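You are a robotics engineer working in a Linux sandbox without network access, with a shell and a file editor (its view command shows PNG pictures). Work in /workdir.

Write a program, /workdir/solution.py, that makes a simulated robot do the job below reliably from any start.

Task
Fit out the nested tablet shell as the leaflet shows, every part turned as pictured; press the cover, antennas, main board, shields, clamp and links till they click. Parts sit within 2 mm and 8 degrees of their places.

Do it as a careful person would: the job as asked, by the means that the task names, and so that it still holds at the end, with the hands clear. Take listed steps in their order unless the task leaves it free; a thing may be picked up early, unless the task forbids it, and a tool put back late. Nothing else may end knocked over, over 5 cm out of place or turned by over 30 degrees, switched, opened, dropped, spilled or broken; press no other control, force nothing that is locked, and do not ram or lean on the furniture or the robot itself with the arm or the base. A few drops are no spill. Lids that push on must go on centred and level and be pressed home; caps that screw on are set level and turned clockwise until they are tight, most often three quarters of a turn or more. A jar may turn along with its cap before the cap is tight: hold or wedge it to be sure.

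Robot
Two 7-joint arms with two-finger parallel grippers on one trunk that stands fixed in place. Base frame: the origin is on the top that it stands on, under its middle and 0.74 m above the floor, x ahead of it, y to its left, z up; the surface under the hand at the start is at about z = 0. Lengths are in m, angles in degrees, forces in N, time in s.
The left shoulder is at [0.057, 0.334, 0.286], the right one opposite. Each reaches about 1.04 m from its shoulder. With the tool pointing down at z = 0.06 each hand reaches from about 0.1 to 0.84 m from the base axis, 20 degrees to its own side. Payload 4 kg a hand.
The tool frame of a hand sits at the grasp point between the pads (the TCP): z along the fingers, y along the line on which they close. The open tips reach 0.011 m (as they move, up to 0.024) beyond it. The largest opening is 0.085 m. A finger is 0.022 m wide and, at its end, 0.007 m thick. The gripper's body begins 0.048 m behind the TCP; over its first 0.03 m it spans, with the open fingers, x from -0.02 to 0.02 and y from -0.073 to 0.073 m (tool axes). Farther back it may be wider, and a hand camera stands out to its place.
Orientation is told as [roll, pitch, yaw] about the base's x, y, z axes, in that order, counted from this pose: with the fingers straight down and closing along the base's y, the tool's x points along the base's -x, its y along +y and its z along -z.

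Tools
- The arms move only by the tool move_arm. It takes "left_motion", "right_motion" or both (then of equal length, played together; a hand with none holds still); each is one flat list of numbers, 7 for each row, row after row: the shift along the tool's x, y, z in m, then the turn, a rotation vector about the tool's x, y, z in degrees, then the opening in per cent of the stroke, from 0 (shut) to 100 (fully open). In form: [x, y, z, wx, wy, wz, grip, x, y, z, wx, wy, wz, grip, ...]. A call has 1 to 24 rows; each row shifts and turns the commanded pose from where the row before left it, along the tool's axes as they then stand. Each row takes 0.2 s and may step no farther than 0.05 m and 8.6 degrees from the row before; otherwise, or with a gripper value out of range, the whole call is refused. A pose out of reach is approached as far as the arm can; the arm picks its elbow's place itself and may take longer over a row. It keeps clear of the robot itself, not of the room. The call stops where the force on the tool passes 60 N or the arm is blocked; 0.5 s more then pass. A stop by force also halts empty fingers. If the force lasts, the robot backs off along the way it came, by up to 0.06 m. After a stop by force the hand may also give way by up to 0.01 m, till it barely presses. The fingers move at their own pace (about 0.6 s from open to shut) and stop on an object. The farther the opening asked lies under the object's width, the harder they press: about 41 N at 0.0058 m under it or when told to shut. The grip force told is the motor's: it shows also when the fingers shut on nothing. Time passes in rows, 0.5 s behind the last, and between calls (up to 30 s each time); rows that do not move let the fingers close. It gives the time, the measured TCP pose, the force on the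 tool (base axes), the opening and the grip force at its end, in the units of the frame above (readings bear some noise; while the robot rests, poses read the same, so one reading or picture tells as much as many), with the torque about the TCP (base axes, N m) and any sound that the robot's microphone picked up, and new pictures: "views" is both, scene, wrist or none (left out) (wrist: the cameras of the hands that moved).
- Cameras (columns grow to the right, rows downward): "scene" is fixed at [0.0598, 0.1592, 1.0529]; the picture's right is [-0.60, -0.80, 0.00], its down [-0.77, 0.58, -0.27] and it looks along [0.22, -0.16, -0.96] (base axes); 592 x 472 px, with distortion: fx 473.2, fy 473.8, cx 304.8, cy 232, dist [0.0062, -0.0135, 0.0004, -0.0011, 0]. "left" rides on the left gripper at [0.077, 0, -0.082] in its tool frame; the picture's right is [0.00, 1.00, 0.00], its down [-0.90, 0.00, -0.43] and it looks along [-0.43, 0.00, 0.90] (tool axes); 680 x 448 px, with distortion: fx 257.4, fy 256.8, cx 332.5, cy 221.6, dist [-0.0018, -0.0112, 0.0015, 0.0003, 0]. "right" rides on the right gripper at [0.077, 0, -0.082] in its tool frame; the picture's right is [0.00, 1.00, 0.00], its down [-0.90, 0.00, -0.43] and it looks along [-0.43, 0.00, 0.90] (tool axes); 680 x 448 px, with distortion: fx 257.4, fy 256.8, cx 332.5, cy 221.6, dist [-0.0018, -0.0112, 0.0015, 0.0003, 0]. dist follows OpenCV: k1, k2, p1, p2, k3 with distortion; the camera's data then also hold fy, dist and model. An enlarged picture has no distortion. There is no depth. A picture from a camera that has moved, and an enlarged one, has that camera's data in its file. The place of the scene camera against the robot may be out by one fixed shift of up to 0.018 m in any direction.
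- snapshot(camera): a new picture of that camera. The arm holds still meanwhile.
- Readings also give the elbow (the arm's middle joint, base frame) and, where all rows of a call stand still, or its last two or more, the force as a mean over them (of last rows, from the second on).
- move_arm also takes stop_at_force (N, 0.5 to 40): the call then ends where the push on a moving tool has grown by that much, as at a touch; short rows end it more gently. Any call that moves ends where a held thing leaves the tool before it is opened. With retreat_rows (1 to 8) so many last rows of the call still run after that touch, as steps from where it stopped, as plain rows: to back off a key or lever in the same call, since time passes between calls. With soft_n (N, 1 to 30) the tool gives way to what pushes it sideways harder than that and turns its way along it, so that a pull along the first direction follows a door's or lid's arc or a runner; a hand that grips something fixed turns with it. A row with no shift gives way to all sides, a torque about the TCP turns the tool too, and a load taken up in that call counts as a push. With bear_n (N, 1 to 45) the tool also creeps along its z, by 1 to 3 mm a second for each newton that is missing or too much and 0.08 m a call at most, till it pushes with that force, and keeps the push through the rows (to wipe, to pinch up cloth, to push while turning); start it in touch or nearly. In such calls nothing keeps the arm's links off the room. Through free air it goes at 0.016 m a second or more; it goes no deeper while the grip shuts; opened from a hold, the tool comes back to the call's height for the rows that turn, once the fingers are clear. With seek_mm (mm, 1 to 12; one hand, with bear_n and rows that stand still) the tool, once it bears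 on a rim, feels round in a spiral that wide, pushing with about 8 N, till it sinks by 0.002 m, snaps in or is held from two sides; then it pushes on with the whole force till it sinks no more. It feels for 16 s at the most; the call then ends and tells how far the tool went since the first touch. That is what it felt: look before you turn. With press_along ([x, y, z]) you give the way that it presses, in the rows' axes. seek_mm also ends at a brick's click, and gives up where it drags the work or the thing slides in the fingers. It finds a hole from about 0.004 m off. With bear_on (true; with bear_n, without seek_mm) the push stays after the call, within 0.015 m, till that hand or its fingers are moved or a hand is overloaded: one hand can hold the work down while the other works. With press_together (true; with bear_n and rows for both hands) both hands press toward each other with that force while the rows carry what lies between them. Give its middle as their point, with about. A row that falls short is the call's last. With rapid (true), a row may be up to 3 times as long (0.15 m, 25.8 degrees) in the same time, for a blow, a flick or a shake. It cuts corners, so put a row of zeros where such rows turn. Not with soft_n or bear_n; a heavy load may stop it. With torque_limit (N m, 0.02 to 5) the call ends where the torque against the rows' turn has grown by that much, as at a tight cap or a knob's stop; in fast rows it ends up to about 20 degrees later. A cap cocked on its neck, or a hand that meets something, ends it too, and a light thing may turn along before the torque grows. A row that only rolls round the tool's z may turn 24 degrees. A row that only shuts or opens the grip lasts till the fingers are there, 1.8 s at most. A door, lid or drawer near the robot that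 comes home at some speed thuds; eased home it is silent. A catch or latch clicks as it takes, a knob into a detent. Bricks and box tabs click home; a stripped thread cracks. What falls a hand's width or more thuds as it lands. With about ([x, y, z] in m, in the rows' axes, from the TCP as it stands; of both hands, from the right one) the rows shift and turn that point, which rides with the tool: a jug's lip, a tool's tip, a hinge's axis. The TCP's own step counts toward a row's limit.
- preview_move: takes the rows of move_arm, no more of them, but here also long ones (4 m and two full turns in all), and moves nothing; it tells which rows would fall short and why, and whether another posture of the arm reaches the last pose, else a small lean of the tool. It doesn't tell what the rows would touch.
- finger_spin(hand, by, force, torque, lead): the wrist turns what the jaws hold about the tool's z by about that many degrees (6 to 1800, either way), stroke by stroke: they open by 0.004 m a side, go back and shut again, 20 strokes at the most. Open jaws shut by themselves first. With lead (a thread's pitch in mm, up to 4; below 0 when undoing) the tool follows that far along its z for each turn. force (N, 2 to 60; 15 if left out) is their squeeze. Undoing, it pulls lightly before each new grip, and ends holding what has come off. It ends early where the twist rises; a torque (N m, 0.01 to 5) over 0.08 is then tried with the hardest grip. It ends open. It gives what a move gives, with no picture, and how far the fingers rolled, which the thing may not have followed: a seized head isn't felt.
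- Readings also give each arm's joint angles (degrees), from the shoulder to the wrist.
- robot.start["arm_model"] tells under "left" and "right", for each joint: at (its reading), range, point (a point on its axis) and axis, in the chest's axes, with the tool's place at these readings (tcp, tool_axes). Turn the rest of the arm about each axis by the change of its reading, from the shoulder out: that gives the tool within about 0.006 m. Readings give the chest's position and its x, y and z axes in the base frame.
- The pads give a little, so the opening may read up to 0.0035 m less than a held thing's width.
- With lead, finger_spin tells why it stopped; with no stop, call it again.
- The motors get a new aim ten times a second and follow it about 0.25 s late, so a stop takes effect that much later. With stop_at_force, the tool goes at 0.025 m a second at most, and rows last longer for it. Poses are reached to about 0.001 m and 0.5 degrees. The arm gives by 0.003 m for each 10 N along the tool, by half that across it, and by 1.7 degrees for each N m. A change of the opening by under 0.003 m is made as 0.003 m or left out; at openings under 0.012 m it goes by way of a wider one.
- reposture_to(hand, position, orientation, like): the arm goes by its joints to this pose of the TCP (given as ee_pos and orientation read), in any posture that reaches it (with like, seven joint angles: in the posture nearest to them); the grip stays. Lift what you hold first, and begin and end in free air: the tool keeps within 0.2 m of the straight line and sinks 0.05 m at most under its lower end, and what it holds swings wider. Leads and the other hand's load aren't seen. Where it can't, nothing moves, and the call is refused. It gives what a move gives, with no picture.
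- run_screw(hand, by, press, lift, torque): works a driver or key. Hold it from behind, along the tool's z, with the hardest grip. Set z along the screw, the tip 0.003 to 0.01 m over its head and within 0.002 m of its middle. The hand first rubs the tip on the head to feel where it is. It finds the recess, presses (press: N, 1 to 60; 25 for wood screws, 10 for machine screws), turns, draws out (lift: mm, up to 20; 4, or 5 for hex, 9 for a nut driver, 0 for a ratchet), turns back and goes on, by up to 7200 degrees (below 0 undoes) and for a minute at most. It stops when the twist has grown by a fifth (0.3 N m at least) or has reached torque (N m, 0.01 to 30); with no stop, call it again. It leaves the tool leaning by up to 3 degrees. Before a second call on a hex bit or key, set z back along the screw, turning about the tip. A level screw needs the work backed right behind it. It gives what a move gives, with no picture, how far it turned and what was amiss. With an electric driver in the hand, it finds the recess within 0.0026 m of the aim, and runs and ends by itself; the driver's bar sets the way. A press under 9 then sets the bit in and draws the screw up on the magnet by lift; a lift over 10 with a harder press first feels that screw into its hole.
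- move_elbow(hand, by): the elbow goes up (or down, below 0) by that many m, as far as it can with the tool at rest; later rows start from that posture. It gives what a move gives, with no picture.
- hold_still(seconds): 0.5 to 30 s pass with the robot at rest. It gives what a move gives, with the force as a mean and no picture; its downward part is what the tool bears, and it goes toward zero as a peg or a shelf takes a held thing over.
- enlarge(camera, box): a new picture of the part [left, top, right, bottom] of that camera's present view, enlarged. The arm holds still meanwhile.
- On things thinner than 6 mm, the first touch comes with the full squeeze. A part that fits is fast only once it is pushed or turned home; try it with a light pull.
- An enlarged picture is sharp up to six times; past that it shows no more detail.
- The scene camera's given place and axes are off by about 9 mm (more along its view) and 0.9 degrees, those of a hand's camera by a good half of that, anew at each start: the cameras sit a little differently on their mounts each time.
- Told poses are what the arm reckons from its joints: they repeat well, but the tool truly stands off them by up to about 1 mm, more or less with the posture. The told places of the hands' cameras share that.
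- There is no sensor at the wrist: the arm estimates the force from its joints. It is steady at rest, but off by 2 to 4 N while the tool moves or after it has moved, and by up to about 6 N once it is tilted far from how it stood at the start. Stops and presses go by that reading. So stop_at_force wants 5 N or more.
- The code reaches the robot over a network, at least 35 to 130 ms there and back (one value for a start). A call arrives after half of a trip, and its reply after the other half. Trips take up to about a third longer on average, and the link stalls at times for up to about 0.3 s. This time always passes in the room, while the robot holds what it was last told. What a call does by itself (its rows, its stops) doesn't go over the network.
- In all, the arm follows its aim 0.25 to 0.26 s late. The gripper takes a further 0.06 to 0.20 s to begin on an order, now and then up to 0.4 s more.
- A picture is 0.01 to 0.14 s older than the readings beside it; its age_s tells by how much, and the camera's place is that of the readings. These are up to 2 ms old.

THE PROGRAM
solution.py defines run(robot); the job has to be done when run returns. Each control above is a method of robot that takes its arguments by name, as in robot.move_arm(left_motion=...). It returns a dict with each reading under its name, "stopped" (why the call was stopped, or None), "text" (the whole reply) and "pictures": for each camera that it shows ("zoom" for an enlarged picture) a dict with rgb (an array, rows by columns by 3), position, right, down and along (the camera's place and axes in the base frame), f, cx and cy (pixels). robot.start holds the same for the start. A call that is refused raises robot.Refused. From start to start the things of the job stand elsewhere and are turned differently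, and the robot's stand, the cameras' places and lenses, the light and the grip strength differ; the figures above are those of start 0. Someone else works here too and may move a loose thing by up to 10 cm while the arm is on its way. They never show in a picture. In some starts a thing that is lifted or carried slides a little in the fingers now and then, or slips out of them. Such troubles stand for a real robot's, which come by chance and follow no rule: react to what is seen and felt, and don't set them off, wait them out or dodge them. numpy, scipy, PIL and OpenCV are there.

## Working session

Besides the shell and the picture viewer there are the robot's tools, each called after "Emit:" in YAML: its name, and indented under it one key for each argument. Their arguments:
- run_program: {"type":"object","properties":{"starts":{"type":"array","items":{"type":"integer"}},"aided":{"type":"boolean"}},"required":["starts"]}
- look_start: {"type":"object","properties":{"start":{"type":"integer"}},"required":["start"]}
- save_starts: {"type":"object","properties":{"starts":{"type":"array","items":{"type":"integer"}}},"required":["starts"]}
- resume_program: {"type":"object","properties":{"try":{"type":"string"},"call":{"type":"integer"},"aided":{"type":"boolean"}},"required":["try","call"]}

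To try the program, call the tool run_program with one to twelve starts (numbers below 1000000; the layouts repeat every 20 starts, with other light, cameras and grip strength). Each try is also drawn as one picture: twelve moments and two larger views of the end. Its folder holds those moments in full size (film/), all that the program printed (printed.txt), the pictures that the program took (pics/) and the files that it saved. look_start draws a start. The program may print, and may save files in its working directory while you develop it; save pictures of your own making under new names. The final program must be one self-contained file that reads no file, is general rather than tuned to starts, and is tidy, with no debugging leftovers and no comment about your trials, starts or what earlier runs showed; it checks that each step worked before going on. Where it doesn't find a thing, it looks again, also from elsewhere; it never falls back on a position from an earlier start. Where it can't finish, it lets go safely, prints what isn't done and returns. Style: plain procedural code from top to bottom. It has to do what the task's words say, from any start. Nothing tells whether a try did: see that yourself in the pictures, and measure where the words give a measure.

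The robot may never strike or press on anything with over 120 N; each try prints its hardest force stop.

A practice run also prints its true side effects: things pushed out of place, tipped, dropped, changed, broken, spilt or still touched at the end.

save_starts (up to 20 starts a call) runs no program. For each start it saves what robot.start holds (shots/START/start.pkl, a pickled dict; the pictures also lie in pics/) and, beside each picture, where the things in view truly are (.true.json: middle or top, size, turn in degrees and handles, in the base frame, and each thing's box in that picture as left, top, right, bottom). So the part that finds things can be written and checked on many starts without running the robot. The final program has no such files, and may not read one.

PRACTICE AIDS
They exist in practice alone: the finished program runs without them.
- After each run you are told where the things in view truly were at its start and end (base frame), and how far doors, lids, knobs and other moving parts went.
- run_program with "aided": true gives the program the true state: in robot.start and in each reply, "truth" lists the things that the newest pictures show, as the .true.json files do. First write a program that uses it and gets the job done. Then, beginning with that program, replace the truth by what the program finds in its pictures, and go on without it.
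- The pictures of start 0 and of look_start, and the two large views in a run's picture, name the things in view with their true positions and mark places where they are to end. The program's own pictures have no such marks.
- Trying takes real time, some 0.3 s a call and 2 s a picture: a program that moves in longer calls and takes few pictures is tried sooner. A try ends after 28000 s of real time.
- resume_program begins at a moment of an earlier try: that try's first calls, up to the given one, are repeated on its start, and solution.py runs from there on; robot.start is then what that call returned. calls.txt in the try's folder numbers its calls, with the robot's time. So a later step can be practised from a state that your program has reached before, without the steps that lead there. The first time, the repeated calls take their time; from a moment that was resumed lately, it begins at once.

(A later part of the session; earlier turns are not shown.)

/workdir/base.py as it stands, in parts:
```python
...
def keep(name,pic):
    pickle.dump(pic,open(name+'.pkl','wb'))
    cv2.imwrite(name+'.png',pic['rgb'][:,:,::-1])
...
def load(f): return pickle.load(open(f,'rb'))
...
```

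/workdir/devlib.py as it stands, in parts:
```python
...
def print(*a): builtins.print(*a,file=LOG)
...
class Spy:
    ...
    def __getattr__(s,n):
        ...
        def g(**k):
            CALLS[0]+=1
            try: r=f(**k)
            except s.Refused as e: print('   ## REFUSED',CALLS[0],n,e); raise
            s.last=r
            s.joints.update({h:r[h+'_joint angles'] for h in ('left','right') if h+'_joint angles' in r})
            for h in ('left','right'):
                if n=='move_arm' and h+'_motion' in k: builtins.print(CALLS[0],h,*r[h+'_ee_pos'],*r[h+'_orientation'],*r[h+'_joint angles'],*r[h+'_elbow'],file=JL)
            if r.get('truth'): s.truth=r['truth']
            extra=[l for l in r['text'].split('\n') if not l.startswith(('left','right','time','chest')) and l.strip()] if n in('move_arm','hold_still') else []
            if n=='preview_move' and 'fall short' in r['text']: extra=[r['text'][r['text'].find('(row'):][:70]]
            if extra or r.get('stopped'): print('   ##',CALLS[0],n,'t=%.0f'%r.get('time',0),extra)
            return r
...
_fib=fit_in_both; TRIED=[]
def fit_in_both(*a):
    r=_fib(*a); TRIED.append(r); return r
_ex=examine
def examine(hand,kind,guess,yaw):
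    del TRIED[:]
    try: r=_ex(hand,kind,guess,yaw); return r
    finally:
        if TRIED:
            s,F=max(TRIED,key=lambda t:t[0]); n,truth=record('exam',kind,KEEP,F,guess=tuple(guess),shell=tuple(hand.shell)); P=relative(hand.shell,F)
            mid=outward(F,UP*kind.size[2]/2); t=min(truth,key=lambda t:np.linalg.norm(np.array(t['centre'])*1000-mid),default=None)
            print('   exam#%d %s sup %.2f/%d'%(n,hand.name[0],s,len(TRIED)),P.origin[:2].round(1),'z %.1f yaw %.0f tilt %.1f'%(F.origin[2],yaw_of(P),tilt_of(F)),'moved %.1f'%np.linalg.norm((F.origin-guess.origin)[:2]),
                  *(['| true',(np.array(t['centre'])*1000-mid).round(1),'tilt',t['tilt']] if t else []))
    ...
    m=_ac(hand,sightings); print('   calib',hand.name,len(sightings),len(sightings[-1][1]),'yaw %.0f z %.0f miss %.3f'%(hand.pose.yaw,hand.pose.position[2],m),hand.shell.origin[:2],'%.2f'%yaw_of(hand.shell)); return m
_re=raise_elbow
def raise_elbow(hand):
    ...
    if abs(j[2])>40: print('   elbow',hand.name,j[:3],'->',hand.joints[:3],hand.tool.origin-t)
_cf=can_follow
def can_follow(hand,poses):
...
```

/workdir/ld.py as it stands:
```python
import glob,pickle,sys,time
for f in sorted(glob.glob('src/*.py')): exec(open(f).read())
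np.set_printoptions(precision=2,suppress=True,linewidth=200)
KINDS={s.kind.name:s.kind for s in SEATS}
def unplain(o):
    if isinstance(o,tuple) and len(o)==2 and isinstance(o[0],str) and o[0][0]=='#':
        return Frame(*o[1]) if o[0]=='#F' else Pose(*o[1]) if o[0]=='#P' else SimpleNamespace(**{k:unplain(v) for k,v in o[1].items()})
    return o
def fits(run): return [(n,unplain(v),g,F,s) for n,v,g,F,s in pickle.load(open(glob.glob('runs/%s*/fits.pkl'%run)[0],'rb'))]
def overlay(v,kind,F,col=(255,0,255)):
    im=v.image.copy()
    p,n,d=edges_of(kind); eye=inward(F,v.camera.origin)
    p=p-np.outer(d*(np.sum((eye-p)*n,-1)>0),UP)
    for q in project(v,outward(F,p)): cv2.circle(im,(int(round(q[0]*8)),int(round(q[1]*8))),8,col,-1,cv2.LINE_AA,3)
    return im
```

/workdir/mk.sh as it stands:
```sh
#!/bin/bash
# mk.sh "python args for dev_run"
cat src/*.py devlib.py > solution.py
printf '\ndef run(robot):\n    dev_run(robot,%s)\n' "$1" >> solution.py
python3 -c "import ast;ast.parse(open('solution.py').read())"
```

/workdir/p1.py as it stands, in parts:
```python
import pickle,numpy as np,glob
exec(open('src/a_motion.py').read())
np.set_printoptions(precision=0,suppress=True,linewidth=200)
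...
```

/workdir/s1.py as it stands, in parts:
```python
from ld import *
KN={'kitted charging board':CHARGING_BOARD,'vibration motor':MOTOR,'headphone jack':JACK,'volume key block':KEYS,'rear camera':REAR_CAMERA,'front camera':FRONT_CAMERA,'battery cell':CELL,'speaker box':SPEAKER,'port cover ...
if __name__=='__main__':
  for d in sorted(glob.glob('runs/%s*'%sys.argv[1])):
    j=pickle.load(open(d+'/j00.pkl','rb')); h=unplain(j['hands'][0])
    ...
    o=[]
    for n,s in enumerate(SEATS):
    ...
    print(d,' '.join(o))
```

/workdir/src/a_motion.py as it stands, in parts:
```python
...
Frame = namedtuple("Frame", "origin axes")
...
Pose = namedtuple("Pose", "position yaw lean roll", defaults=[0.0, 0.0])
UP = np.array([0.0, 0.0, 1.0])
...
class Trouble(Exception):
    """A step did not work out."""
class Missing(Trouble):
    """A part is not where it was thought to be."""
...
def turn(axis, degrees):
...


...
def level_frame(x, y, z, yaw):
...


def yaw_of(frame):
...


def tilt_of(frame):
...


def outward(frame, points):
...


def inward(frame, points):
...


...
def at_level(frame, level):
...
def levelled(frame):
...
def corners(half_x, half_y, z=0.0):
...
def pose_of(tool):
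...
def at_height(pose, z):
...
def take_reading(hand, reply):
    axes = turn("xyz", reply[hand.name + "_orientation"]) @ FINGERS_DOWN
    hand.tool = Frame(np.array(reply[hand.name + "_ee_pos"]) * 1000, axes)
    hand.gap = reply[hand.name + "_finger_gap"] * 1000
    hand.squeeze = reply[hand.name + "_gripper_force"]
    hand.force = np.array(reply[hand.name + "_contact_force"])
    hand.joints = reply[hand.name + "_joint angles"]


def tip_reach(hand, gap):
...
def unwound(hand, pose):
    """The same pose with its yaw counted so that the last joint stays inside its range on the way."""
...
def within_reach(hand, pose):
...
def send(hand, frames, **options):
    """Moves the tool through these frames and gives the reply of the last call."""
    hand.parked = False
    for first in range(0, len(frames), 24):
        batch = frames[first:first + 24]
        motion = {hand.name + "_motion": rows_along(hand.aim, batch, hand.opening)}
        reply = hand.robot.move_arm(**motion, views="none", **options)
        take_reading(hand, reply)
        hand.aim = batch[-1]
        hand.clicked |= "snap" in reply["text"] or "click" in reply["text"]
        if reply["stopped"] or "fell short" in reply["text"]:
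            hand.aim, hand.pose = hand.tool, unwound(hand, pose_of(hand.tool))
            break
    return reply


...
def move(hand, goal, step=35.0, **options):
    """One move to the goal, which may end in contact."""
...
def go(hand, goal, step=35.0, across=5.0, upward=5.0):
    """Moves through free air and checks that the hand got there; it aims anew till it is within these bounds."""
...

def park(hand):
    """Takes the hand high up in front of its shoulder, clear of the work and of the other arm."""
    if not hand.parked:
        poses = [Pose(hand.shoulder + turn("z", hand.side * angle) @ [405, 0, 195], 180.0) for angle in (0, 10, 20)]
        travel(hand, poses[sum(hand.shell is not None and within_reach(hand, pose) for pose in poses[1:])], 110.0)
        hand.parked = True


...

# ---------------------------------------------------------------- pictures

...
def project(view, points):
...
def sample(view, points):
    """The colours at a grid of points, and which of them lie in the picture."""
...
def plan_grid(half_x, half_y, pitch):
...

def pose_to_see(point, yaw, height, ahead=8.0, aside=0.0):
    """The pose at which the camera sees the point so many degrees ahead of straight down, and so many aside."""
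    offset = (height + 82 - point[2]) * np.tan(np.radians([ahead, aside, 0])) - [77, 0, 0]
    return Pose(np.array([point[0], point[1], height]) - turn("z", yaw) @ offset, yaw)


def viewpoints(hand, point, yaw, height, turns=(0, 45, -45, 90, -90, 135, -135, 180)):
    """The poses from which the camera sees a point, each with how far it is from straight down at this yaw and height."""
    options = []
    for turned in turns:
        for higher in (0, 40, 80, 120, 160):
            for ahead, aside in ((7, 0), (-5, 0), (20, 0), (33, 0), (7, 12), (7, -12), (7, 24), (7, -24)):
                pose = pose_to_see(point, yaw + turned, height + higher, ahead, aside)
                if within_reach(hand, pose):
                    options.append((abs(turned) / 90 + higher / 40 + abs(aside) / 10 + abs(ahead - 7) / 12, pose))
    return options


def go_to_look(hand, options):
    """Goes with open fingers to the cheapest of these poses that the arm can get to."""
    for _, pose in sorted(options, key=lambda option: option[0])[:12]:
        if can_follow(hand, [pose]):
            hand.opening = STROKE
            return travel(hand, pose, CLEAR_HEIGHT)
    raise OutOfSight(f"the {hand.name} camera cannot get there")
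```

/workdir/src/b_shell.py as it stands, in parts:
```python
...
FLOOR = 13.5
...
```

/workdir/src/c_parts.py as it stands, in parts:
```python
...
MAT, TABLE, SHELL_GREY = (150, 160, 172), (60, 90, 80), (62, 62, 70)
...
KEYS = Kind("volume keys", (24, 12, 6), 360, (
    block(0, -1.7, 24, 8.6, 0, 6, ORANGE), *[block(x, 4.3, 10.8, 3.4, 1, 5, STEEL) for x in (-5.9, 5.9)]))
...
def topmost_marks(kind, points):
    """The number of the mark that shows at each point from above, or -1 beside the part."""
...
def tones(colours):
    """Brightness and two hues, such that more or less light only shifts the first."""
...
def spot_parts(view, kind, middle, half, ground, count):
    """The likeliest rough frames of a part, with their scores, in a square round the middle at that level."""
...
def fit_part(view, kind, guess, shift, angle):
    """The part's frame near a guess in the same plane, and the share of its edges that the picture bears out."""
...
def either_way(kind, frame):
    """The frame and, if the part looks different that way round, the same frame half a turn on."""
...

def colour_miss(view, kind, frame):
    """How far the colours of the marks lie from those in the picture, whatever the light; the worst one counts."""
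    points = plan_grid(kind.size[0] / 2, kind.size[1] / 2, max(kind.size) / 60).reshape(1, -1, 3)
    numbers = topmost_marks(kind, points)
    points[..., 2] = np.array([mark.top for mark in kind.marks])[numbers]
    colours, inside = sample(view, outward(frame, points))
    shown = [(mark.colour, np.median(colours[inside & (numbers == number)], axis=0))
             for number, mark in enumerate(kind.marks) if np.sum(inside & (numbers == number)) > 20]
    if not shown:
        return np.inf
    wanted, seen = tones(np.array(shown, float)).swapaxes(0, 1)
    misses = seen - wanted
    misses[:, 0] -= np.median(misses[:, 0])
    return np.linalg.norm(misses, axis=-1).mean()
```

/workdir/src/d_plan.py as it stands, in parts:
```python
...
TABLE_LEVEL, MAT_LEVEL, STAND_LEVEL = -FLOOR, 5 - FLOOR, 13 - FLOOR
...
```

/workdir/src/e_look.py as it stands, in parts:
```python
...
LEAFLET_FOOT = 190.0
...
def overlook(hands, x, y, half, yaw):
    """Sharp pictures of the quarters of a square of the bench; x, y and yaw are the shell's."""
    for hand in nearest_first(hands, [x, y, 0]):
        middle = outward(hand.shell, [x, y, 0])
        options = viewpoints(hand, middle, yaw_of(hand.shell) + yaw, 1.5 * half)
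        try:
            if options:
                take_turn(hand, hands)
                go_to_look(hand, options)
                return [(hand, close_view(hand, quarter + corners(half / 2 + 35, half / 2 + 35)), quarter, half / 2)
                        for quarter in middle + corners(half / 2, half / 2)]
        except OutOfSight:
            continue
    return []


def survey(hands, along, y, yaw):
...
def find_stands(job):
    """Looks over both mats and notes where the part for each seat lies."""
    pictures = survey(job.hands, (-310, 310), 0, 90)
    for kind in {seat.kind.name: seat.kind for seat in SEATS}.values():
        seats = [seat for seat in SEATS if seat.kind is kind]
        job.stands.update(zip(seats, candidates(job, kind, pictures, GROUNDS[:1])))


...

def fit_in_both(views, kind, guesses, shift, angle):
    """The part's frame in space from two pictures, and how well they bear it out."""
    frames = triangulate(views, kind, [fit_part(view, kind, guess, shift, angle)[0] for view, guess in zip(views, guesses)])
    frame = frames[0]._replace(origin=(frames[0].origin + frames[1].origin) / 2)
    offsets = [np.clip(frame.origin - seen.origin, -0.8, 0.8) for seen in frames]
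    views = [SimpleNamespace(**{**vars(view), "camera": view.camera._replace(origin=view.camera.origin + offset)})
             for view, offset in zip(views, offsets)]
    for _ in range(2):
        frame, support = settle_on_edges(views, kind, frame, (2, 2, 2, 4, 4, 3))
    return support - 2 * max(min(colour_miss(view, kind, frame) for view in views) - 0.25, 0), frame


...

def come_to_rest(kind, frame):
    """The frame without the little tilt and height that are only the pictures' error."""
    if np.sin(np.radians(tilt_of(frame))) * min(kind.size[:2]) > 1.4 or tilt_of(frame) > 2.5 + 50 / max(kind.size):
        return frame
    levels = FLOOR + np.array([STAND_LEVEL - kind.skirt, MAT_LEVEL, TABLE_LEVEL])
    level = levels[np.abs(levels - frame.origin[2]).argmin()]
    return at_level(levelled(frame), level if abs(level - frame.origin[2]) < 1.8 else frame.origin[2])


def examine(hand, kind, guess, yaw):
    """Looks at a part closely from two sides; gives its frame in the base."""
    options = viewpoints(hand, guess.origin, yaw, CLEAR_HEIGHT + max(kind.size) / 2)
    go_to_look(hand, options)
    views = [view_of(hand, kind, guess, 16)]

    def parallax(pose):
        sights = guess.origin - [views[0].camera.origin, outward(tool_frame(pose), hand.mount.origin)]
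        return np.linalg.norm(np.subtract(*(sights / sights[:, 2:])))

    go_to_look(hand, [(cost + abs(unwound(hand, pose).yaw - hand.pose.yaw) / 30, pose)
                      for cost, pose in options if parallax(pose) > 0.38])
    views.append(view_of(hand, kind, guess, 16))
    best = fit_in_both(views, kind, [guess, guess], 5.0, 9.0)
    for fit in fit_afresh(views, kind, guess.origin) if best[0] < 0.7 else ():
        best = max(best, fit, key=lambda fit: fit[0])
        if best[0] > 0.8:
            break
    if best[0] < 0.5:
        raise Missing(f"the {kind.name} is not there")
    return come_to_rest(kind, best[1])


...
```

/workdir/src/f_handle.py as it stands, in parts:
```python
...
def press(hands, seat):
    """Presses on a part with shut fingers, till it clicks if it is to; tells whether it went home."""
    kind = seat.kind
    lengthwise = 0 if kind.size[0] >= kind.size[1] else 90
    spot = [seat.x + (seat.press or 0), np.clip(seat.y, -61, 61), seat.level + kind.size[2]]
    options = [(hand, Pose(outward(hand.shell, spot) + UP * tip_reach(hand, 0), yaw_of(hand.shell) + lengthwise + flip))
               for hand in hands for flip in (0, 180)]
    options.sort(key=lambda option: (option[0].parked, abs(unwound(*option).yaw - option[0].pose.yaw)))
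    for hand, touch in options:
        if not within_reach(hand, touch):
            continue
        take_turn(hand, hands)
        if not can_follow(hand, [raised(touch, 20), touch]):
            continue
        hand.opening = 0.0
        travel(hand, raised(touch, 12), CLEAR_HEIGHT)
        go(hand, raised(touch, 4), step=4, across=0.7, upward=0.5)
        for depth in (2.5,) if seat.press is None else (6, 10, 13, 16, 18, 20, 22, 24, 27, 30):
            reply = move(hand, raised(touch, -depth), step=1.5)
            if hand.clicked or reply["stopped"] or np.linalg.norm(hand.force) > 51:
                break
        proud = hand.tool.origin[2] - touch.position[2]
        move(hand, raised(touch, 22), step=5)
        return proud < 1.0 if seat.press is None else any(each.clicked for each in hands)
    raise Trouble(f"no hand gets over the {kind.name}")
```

```bash
cd /workdir && python3 - <<'E'
import re
p='src/c_parts.py'; s=open(p).read()
old=s[s.index('def colour_miss'):]
new='''def colour_miss(view, kind, frame):
    """How far the part's colours lie from those in the picture, whatever the light; marks too fine to show don't count."""
    points = plan_grid(kind.size[0] / 2, kind.size[1] / 2, max(kind.size) / 60).reshape(1, -1, 3)
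    numbers = topmost_marks(kind, points)
    points[..., 2] = np.array([mark.top for mark in kind.marks])[numbers]
    colours, inside = sample(view, outward(frame, points))
    pixel = np.linalg.norm(frame.origin - view.camera.origin) / view.focal[0]
    shown = {}
    for number, mark in enumerate(kind.marks):
        if np.sum(inside & (numbers == number)) > 20 and min(mark.half_x, mark.half_y) > 2 * pixel:
            shown.setdefault(mark.colour, []).extend(colours[inside & (numbers == number)])
    if not shown:
        return np.inf
    misses = tones(np.array([np.median(seen, axis=0) for seen in shown.values()])) - tones(np.array(list(shown), float))
    misses[:, 0] -= np.median(misses[:, 0])
    return np.linalg.norm(misses, axis=-1).mean()
'''
s=s.replace(old,new); open(p,'w').write(s)
E
cat > s4.py <<'E'
from ld import *
from s1 import KN
import collections
cv2.setNumThreads(1)
R=collections.defaultdict(list)
for d in sys.argv[1:]:
  pics=[];T=[]
  for f in sorted(glob.glob(d+'/over0[01].pkl')):
    D=pickle.load(open(f,'rb')); T+=D['truth']; pics+=[(unplain(h),unplain(v),m,hf) for h,v,m,hf in D['pics']]
  for kind in KINDS.values():
    spots=[(score,frame,hand,view) for hand,view,middle,half in pics for score,frame in spot_parts(view,kind,middle+UP*(STAND_LEVEL-kind.skirt),half,MAT,2) if score>0.2 and inward(hand.shell,frame.origin)[1]<LEAFLET_FOOT]
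    found=[]
    for score,frame,hand,view in sorted(spots,key=lambda s:-s[0])[:8]:
        for g in either_way(kind,frame):
            F,sup=fit_part(view,kind,g,2.0,7.0); cm=colour_miss(view,kind,F)
            e=min([np.linalg.norm(np.array(t['centre'][:2])*1000-F.origin[:2]) for t in T if KN.get(t['name']) is kind],default=-1)
            found.append((score+sup-2*cm,score,sup,cm,e,F))
    found.sort(key=lambda f:-f[0]); keep=[]
    for f in found:
        if all(np.linalg.norm(f[5].origin-k[5].origin)>max(kind.size)*.6 for k in keep): keep.append(f)
    R[kind.name].append(' '.join(('*' if 0<=f[4]<5 else '')+'%.2f'%f[0] for f in keep[:3]))
for k,v in R.items(): print('%-15s'%k,' | '.join(v))
E
time (python3 s4.py runs/030_start2[134] > /tmp/a.txt & python3 s4.py runs/030_start{28,30,37} > /tmp/b.txt; wait); cat /tmp/a.txt /tmp/b.txt
```

```text
charging board  *0.96 0.32 0.16 | *1.11 0.22 0.04 | *1.19 0.17 -0.02
port cover      *1.38 0.95 0.93 | *1.31 0.80 0.47 | *1.60 0.73 0.71
speaker         *1.36 *1.24 0.00 | *1.19 *1.03 0.12 | *1.64 *1.43 0.08
motor           *1.29 -0.37 -0.37 | *1.30 -0.50 -0.52 | *1.50 -0.46 -0.46
headphone jack  *1.32 0.42 0.22 | *1.25 -0.44 -0.48 | *1.42 0.04 -0.11
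volume keys     *1.47 0.80 0.69 | *1.40 0.70 0.70 | *1.40 0.96 0.95
front camera    *0.89 0.38 0.04 | *0.64 -0.39 -0.39 | *0.92 0.17 0.04
rear camera     *1.40 -0.15 -0.45 | 0.09 0.01 -0.16 | *1.23 0.08 -0.02
antenna         0.79 *0.31 -1.23 | 1.42 *1.41 -0.97 | 1.02 *0.87 -0.81
main board      *1.06 -0.09 -0.25 | *1.31 -0.23 -0.48 | *1.18 -0.38 -0.38
large shield    *1.07 0.78 0.77 | *1.63 0.80 0.49 | *1.36 0.90 0.78
small shield    *1.64 0.68 0.44 | *1.30 0.13 0.05 | *1.23 0.35 0.23
ribbon clamp    *1.04 0.75 0.73 | *1.04 0.88 0.61 | *0.76 -0.12 -0.48
battery cell    *1.55 *1.51 0.29 | *1.70 *1.66 -0.08 | *1.46 *1.45 0.35
battery link    1.54 1.44 0.59 | 1.68 1.61 0.52 | 1.66 1.63 0.40
charging board  *1.07 0.18 0.14 | *1.31 0.11 -0.05 | *1.32 0.05 0.05
port cover      *1.31 0.93 0.65 | *1.24 0.54 0.48 | *1.44 0.92 0.86
speaker         *1.09 0.11 0.03 | *1.36 0.18 0.05 | *1.51 *1.42 0.24
motor           -0.50 -0.58 -0.59 | 0.21 -0.15 -0.45 | *1.29 -0.39 -0.55
headphone jack  -0.06 -0.16 -0.22 | -0.12 -0.14 -0.15 | *1.48 0.24 0.02
volume keys     *1.79 1.07 1.03 | *1.18 0.94 0.82 | *1.33 0.92 0.77
front camera    *0.74 -0.34 -0.49 | -0.28 -0.38 -0.53 | *1.38 -0.37 -0.43
rear camera     *1.55 0.08 -0.04 | *1.25 0.17 0.04 | *1.12 0.04 -0.20
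antenna         1.29 *1.18 -1.13 | *1.63 1.60 -0.85 | *1.10 0.98 -0.95
main board      *1.17 -0.11 -0.31 | *1.42 -0.28 -0.35 | *1.10 -0.34 -0.43
large shield    *1.53 0.85 0.75 | *1.40 0.08 0.03 | *1.51 0.61 0.25
small shield    *1.72 0.23 0.18 | *1.23 -0.07 -0.14 | *1.45 0.41 0.32
ribbon clamp    *1.21 0.57 0.52 | *0.28 -0.10 -0.17 | *1.06 -0.10 -0.46
battery cell    *1.46 *1.27 0.25 | *1.50 *0.92 -0.13 | *1.58 *1.54 0.34
battery link    1.63 1.60 0.50 | 1.50 1.35 0.30 | 1.69 1.65 0.37
real	5m35.877s
user	11m2.628s
sys	0m3.809s
```

```bash
cd /workdir && python3 - <<'E'
p='src/a_motion.py'; s=open(p).read()
old=s[s.index('def park(hand):'):s.index('# ---------------------------------------------------------------- pictures')]
new='''def askew(hand, degrees):
    """Whether the elbow has wandered to one side by so much, or over the shoulder."""
    return abs(hand.joints[2]) > degrees or hand.joints[1] < 0


def park(hand):
    """Takes the hand high up in front of its shoulder, clear of the work and of the other arm, with the elbow upright."""
    if hand.parked:
        return
    poses = {angle: Pose(hand.shoulder + turn("z", hand.side * angle) @ [405, 0, 195], 180.0) for angle in (0, 10, 20)}
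    angle = max(angle for angle, pose in poses.items() if angle == 0 or hand.shell and within_reach(hand, pose))
    go(hand, at_height(hand.pose, max(hand.pose.position[2], 110.0)))
    move(hand, poses[angle])
    if askew(hand, 25) or hand.pose.position[2] != poses[angle].position[2]:
        try:
            take_reading(hand, hand.robot.reposture_to(hand=hand.name, position=list(poses[angle].position / 1000),
                                                       orientation=[0, 0, 180], like=[-angle, 15, 0, 58, 0, 107, angle]))
        except hand.robot.Refused:
            take_reading(hand, hand.robot.move_elbow(hand=hand.name, by=0.2))
        hand.aim, hand.pose = hand.tool, unwound(hand, pose_of(hand.tool))
    if np.linalg.norm(hand.tool.origin - poses[angle].position) > 20:
        raise Trouble(f"the {hand.name} hand does not get out of the way")
    hand.parked = True


def take_turn(hand, hands):
    """Gives the bench to one hand."""
    for each in sorted(hands, key=lambda each: each is hand):
        if each is not hand or askew(each, 55):
            park(each)


'''
s=s.replace(old,new)
old=s[s.index('def viewpoints'):s.index('def go_to_look')]
new='''def viewpoints(hand, point, yaw, height, ahead=7, turns=(0, 45, -45, 90, -90, 135, -135, 180)):
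    """The poses from which the camera sees a point, each with how far it is from the one asked for."""
    options = []
    for turned in turns:
        for higher in (0, 40, 80, 120, 160):
            for further, aside in ((0, 0), (-12, 0), (13, 0), (26, 0), (0, 12), (0, -12), (0, 24), (0, -24)):
                pose = pose_to_see(point, yaw + turned, height + higher, ahead + further, aside)
                if within_reach(hand, pose):
                    options.append((abs(turned) / 90 + higher / 40 + abs(aside) / 10 + abs(further) / 12, pose))
    return options


'''
s=s.replace(old,new).replace('def pose_to_see(point, yaw, height, ahead=8.0, aside=0.0):','def pose_to_see(point, yaw, height, ahead, aside):')
open(p,'w').write(s)
p='src/e_look.py'; s=open(p).read()
s=s.replace("yaw_of(hand.shell) + yaw, 1.5 * half)","yaw_of(hand.shell) + yaw, 1.5 * half, ahead=22)")
s=s.replace("survey(job.hands, (-310, 310), 0, 90)","survey(job.hands, (-310, 310), -20, 90)")
open(p,'w').write(s)
p='devlib.py'; s=open(p).read()
old=s[s.index('_re=raise_elbow'):s.index('_cf=can_follow')]
s=s.replace(old,'')
s=s.replace("            s.last=r\n","            if n in('reposture_to','move_elbow'): print('   elbow',n,k['hand'],s.joints.get(k['hand']),'->',r[k['hand']+'_joint angles'],'t=%.0f'%r['time'],r['stopped'] or '')\n            s.last=r\n")
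open(p,'w').write(s)
E
ls runs/029_start22/*.pkl | wc -l; grep -n -A32 "===== 6" runs/029_start22/log.txt | grep -v "push\|nudged\|open" | cut -c1-170
```

```text
119
142:===== 6 volume keys
143-   ## 428 preview_move t=0 ["(row 1: the arm would meet the robot's body; short by 0.007 m and 0.0 "]
144-   CANNOT left J [66.6, 72.1, -36.4, 29.8, 34.7, 83.7, 5.8] -> ([ 187. -344.   77.] yaw 90 lean 0 d 699 az -79) .. ([ 187. -344.   77.] yaw 90 lean 0 d 699 az -79)
145-   ## 429 preview_move t=0 ['(row 1: the arm would meet the other arm; short by 0.029 m and 0.0 deg']
146-   CANNOT left J [66.6, 72.1, -36.4, 29.8, 34.7, 83.7, 5.8] -> ([ 169. -349.  117.] yaw 90 lean 0 d 708 az -81) .. ([ 169. -349.  117.] yaw 90 lean 0 d 708 az -81)
147-   exam#29 l sup 0.83/1 [434.2 -71.7] z 12.1 yaw 90 tilt 3.9 moved 3.8 | true [-0.5  0.   0.9] tilt 0
148-   exam#30 r sup 0.97/1 [433.9 -69.4] z 12.0 yaw 91 tilt 2.4 moved 2.3 | true [-0.2 -0.4  1. ] tilt 0
149-  carry right grip 180 -10 [-1.    0.    2.82] drop 0.0 d 261
150-   conf#31 sup 0.93 [ 0.88 -0.15]
154-  REST [19. 31.  0.] 0
155-   hold 32 [ 0.25 -0.  ] sup0 0.75 sup 0.75 gap 12.0
156-   shell 8 [ 0.15  0.68 -0.08] -0.01
160-   exam#33 r sup 1.00/1 [18.3 32.3] z 13.7 yaw -0 tilt 7.7 moved 1.4 | true [-0.4 -0.6 -0.7] tilt 0
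161-  carry right grip 270 0 [-0.  -4.7  2.6] drop 0.2 d 427
162-   conf#34 sup 1.00 [-0.01  0.16]
166-   hold 35 [0.   0.12] sup0 0.75 sup 0.77 gap 24.0
167-   shell 5 [-0.07  0.35  0.01] -0.01
171-   exam#36 r sup 0.97/1 [-16.5  63.6] z 13.8 yaw 0 tilt 1.2 moved 0.8 | true [-0.2 -0.2 -0.8] tilt 0
172-   shell 6 [-0.67  0.08  0.04] 0.10
173-  INSEAT [ 0.14  0.55 -0.53] 0.1 tilt 0.0
```

```bash
cd /workdir && grep -h "exam#" runs/029_start22/log.txt | awk '{print $1,$2,$4,$(NF-12),$(NF-11),$(NF-10),$(NF-9),$(NF-8)}' | head -0; python3 - <<'E'
import pickle,glob,cv2,numpy as np
from ld import *
rows=[]
for f in sorted(glob.glob('runs/029_start22/rec*.pkl')):
    D=pickle.load(open(f,'rb'))
    if D['tag']=='exam':
        F=Frame(*D['F']); rows.append('%s %s %.1f'%(f[-7:-4],D['kind'][:9],tilt_of(F)))
print('; '.join(rows))
D=pickle.load(open('runs/029_start22/rec033.pkl','rb')); ims=[]
for v in D['views']:
    v=unplain(v); F=Frame(*D['F']); F0=at_level(levelled(F),13.3)
    p=project(v,outward(F,corners(15,10,3))); lo=p.min(0).astype(int).clip(0); hi=p.max(0).astype(int)
    for im in (v.image,overlay(v,KEYS,F)):
        c=im[lo[1]:hi[1],lo[0]:hi[0]]; ims.append(cv2.resize(c,(int(c.shape[1]*500/c.shape[0]),500),interpolation=cv2.INTER_CUBIC))
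cv2.imwrite('v/k.jpg',np.hstack(ims)[...,::-1])
E
```

```text
000 charging  1.3; 003 charging  1.4; 004 port cove 1.0; 007 port cove 0.5; 008 speaker 0.6; 011 speaker 0.1; 012 speaker 24.4; 013 speaker 2.6; 014 speaker 2.0; 015 speaker 3.7; 016 speaker 7.4; 017 speaker 5.2; 018 speaker 0.5; 021 motor 1.7; 024 motor 0.2; 025 headphone 0.3; 028 headphone 0.0; 029 volume ke 3.9; 030 volume ke 2.4; 033 volume ke 7.7; 036 volume ke 1.2; 037 front cam 39.6; 038 front cam 8.3; 039 front cam 27.3; 040 front cam 23.2; 041 front cam 23.1; 042 front cam 0.4; 045 front cam 1.3; 046 rear came 0.1; 049 rear came 0.8; 050 antenna 2.5; 053 antenna 1.8; 054 antenna 0.9; 057 antenna 1.5; 058 main boar 1.1; 061 main boar 0.2; 062 large shi 0.3; 065 large shi 0.2; 068 large shi 0.1; 069 small shi 0.2; 072 small shi 0.2; 073 ribbon cl 41.4; 074 ribbon cl 34.1; 075 ribbon cl 29.5; 076 ribbon cl 9.0; 077 ribbon cl 7.3; 078 ribbon cl 19.2; 079 ribbon cl 6.4; 080 ribbon cl 1.1; 083 battery c 0.2; 086 battery c 0.6; 087 battery c 3.9; 088 battery c 0.3; 091 battery c 0.3; 092 battery l 0.5; 095 battery l 0.9; 096 battery l 1.2; 099 battery l 0.6
```

View /workdir/v/k.jpg

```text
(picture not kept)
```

```bash
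cd /workdir && grep STATE runs/029_start22/log.txt | awk '{printf "%s %s %s %s; ",$2,$5,$7,$9}'; echo; python3 - <<'E'
p='src/e_look.py'; s=open(p).read()
s=s.replace('''def fit_in_both(views, kind, guesses, shift, angle):
    """The part's frame in space from two pictures, and how well they bear it out."""''','''def fit_in_both(views, kind, guesses, shift, angle, tilt=4.0):
    """How well two pictures bear out the part, and its frame in space."""''').replace("(2, 2, 2, 4, 4, 3))","(2, 2, 2, tilt, tilt, 3))")
open(p,'w').write(s)
E
cat > s5.py <<'E'
from ld import *
rows=[]
for f in sorted(f for a in sys.argv[1:] for f in glob.glob('runs/%s*/rec*.pkl'%a)):
    D=pickle.load(open(f,'rb'))
    if D['tag']!='exam': continue
    F=Frame(*D['F']); kind=KINDS[D['kind']]; views=[unplain(v) for v in D['views']]
    s,F=fit_in_both(views,kind,[F,F],1.0,2.0)
    top=outward(F,UP*kind.size[2]); L=level_frame(*(top-UP*kind.size[2]),yaw_of(F))
    s0,F0=fit_in_both(views,kind,[L,L],2.0,4.0,0)
    mid=outward(F0,UP*kind.size[2]/2); t=min(D['truth'],key=lambda t:np.linalg.norm(np.array(t['centre'])*1000-mid),default=None)
    e=np.array(t['centre'])*1000-mid if t else np.zeros(3)+99
    rows.append('%s %s t%.1f s%.2f L%.2f %s'%(f[-7:-4],D['kind'][:6],tilt_of(F),s,s0,'T%d dz%.1f'%(t['tilt'],e[2]) if np.linalg.norm(e)<8 else 'x'))
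print('; '.join(rows))
E
python3 s5.py 029_start22
```

```text
j00.pkl 69 158s 106s; j01.pkl 118 217s 109s; j02.pkl 169 263s 111s; j03.pkl 216 299s 113s; j04.pkl 323 529s 222s; j05.pkl 372 570s 224s; j06.pkl 422 615s 226s; j07.pkl 531 717s 233s; j08.pkl 648 881s 286s; j09.pkl 699 933s 288s; j10.pkl 753 994s 291s; j11.pkl 804 1047s 293s; j12.pkl 863 1113s 296s; j13.pkl 943 1225s 306s; j14.pkl 996 1299s 309s; j15.pkl 1124 1595s 463s; j16.pkl 1183 1650s 466s; j17.pkl 1251 1745s 495s; j18.pkl 1309 1815s 498s; 
000 chargi t1.3 s0.94 L0.94 T0 dz1.1; 003 chargi t1.6 s0.95 L0.94 T0 dz0.6; 004 port c t1.0 s0.98 L0.99 T0 dz0.2; 007 port c t0.5 s0.82 L0.81 T0 dz-0.6; 008 speake t0.6 s1.00 L1.00 T0 dz0.4; 011 speake t0.2 s0.99 L0.99 T0 dz-0.2; 012 speake t23.9 s0.09 L0.05 x; 013 speake t3.1 s0.43 L0.30 x; 014 speake t3.2 s0.40 L0.37 x; 015 speake t2.3 s0.57 L0.58 x; 016 speake t16.6 s0.44 L0.51 x; 017 speake t9.5 s0.28 L0.27 x; 018 speake t0.5 s1.00 L1.00 T0 dz0.9; 021 motor t1.8 s0.98 L0.96 T0 dz0.7; 024 motor t0.1 s0.89 L0.88 T0 dz0.2; 025 headph t0.3 s0.96 L0.95 T0 dz0.8; 028 headph t0.1 s0.96 L0.96 T0 dz0.2; 029 volume t4.0 s0.83 L0.77 T0 dz1.0; 030 volume t2.5 s0.96 L0.92 T0 dz0.8; 033 volume t7.6 s0.97 L0.90 T0 dz-1.2; 036 volume t1.1 s0.97 L0.98 T0 dz-0.9; 037 front  t37.7 s0.29 L0.17 x; 038 front  t9.1 s0.35 L0.28 x; 039 front  t27.9 s0.23 L0.24 x; 040 front  t23.0 s0.25 L0.16 x; 041 front  t23.8 s0.26 L0.31 x; 042 front  t0.5 s0.94 L0.94 T0 dz0.2; 045 front  t1.2 s0.99 L0.99 T0 dz0.5; 046 rear c t0.1 s1.00 L1.00 T0 dz-0.2; 049 rear c t1.5 s0.97 L0.95 T0 dz0.4; 050 antenn t2.5 s0.98 L0.93 x; 053 antenn t1.8 s0.99 L1.00 x; 054 antenn t0.9 s1.00 L0.96 T0 dz0.1; 057 antenn t1.5 s1.00 L1.00 T0 dz0.4; 058 main b t1.1 s0.75 L0.68 T0 dz0.4; 061 main b t0.2 s0.74 L0.73 T0 dz0.7; 062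 large  t0.3 s0.96 L0.95 T0 dz0.2; 065 large  t0.1 s0.99 L0.99 T0 dz-0.1; 068 large  t0.1 s1.00 L1.00 T0 dz-0.1; 069 small  t0.2 s0.99 L0.99 T0 dz-0.2; 072 small  t0.2 s1.00 L1.00 T0 dz0.2; 073 ribbon t43.2 s-0.53 L-0.64 x; 074 ribbon t31.1 s-0.33 L-0.44 x; 075 ribbon t23.7 s-0.23 L-0.38 x; 076 ribbon t8.9 s-0.10 L-0.14 x; 077 ribbon t8.3 s-0.11 L-0.11 x; 078 ribbon t20.3 s-0.23 L-0.21 x; 079 ribbon t9.4 s-0.18 L-0.23 x; 080 ribbon t1.1 s0.88 L0.88 T0 dz-0.0; 083 batter t0.2 s0.92 L0.92 T0 dz0.0; 086 batter t0.6 s0.96 L0.92 T0 dz0.3; 087 batter t5.5 s0.20 L0.19 x; 088 batter t0.3 s0.86 L0.86 T0 dz0.6; 091 batter t0.3 s0.93 L0.93 T0 dz0.4; 092 batter t0.5 s0.93 L0.93 x; 095 batter t0.8 s0.96 L0.93 x; 096 batter t1.5 s0.91 L0.90 x; 099 batter t0.6 s0.96 L0.94 x
```

```bash
cd /workdir && python3 - <<'E'
p='src/e_look.py'; s=open(p).read()
old=s[s.index('def come_to_rest'):s.index('def examine')]
new='''def come_to_rest(views, kind, support, frame):
    """The frame without the tilt and height that are only the pictures' error."""
    flat = level_frame(*(outward(frame, UP * kind.size[2]) - UP * kind.size[2]), yaw_of(frame))
    flat_support, flat = fit_in_both(views, kind, [flat, flat], 2.0, 4.0, tilt=0.0)
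    if flat_support < support - 0.12 or tilt_of(frame) > 12:
        return frame
    levels = FLOOR + np.array([STAND_LEVEL - kind.skirt, MAT_LEVEL, TABLE_LEVEL])
    level = levels[np.abs(levels - flat.origin[2]).argmin()]
    return at_level(levelled(flat), level if abs(level - flat.origin[2]) < 1.8 else flat.origin[2])


'''
s=s.replace(old,new).replace('''    if best[0] < 0.5:
        raise Missing(f"the {kind.name} is not there")
    return come_to_rest(kind, best[1])''','''    if best[0] < 0.58:
        raise Missing(f"the {kind.name} is not there")
    return come_to_rest(views, kind, *best)''')
open(p,'w').write(s)
p='src/a_motion.py'; s=open(p).read()
s=s.replace('''        hand.clicked |= "snap" in reply["text"] or "click" in reply["text"]
''','').replace('''    hand.joints = reply[hand.name + "_joint angles"]
''','''    hand.joints = reply[hand.name + "_joint angles"]
    hand.clicked |= "snap" in reply["text"] or "click" in reply["text"]
''')
open(p,'w').write(s)
p='src/f_handle.py'; s=open(p).read()
s=s.replace("return proud < 1.0 if seat.press is None else any(each.clicked for each in hands)","return proud < 1.0 and (seat.press is None or proud < 0.4 or any(each.clicked for each in hands))")
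open(p,'w').write(s)
p='devlib.py'; s=open(p).read()
s=s.replace('''def fit_in_both(*a):
    r=_fib(*a); TRIED.append(r); return r''','''def fit_in_both(*a,**k):
    r=_fib(*a,**k)
    if not k: TRIED.append(r)
    return r''')
open(p,'w').write(s)
E
python3 -c "
import pickle
s=pickle.load(open('/workdir/shots/0/start.pkl','rb')); print(list(s.keys())); print('snap' in s['text'],'click' in s['text'])"
awk '/^=====/{n=$3} /push/{last=$0} /HOME/{print n,last}' runs/029_start22/log.txt runs/023*/log.txt runs/020*/log.txt runs/024*/log.txt | awk '{gsub(/[\[\]]/," "); printf "%s %s; ",$1,$5}'
```

```text
['stopped', 'text', 'time', 'left_ee_pos', 'left_orientation', 'left_contact_force', 'left_moment', 'left_finger_gap', 'left_gripper_force', 'left_joint angles', 'left_elbow', 'right_ee_pos', 'right_orientation', 'right_contact_force', 'right_moment', 'right_finger_gap', 'right_gripper_force', 'right_joint angles', 'right_elbow', 'chest position', 'chest axes', 'pictures', 'arm_model']
False False
charging 1.7; port 9.9; speaker 2.1; motor 2.5; headphone 2.; volume 1.7; front 2.6; rear 2.5; antenna 13.; antenna 10.1; main 10.4; large 10.5; small 13.5; battery 2.7; battery 2.7; battery 10.1; battery 6.5; ribbon 8.7; battery 2.7; battery 2.4; battery 9.1; battery 9.2; charging 1.6; port 8.8; speaker 2.; speaker 2.; motor 2.3; headphone 2.; volume 2.; front 2.4; rear 2.6; antenna 9.2; antenna 12.9; main 13.2; large 13.3; small 13.5; charging 1.7; port 9.8; speaker 2.2; speaker 2.1; motor 2.5; headphone 2.1; volume 2.; front 2.8; rear 2.5; antenna 10.4; antenna 10.4; main 15.1; 
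```

```bash
cd /workdir && python3 - <<'E'
p='src/f_handle.py'; s=open(p).read()
s=s.replace("return proud < 1.0 and (seat.press is None or proud < 0.4 or any(each.clicked for each in hands))","return proud < 1.0 if seat.press is None else proud < 0.4 or any(each.clicked for each in hands)")
open(p,'w').write(s)
E
cp -r src bak_src_031; ./mk.sh "None,19,tries=14,go_on=True"
```

```text
(no output)
```

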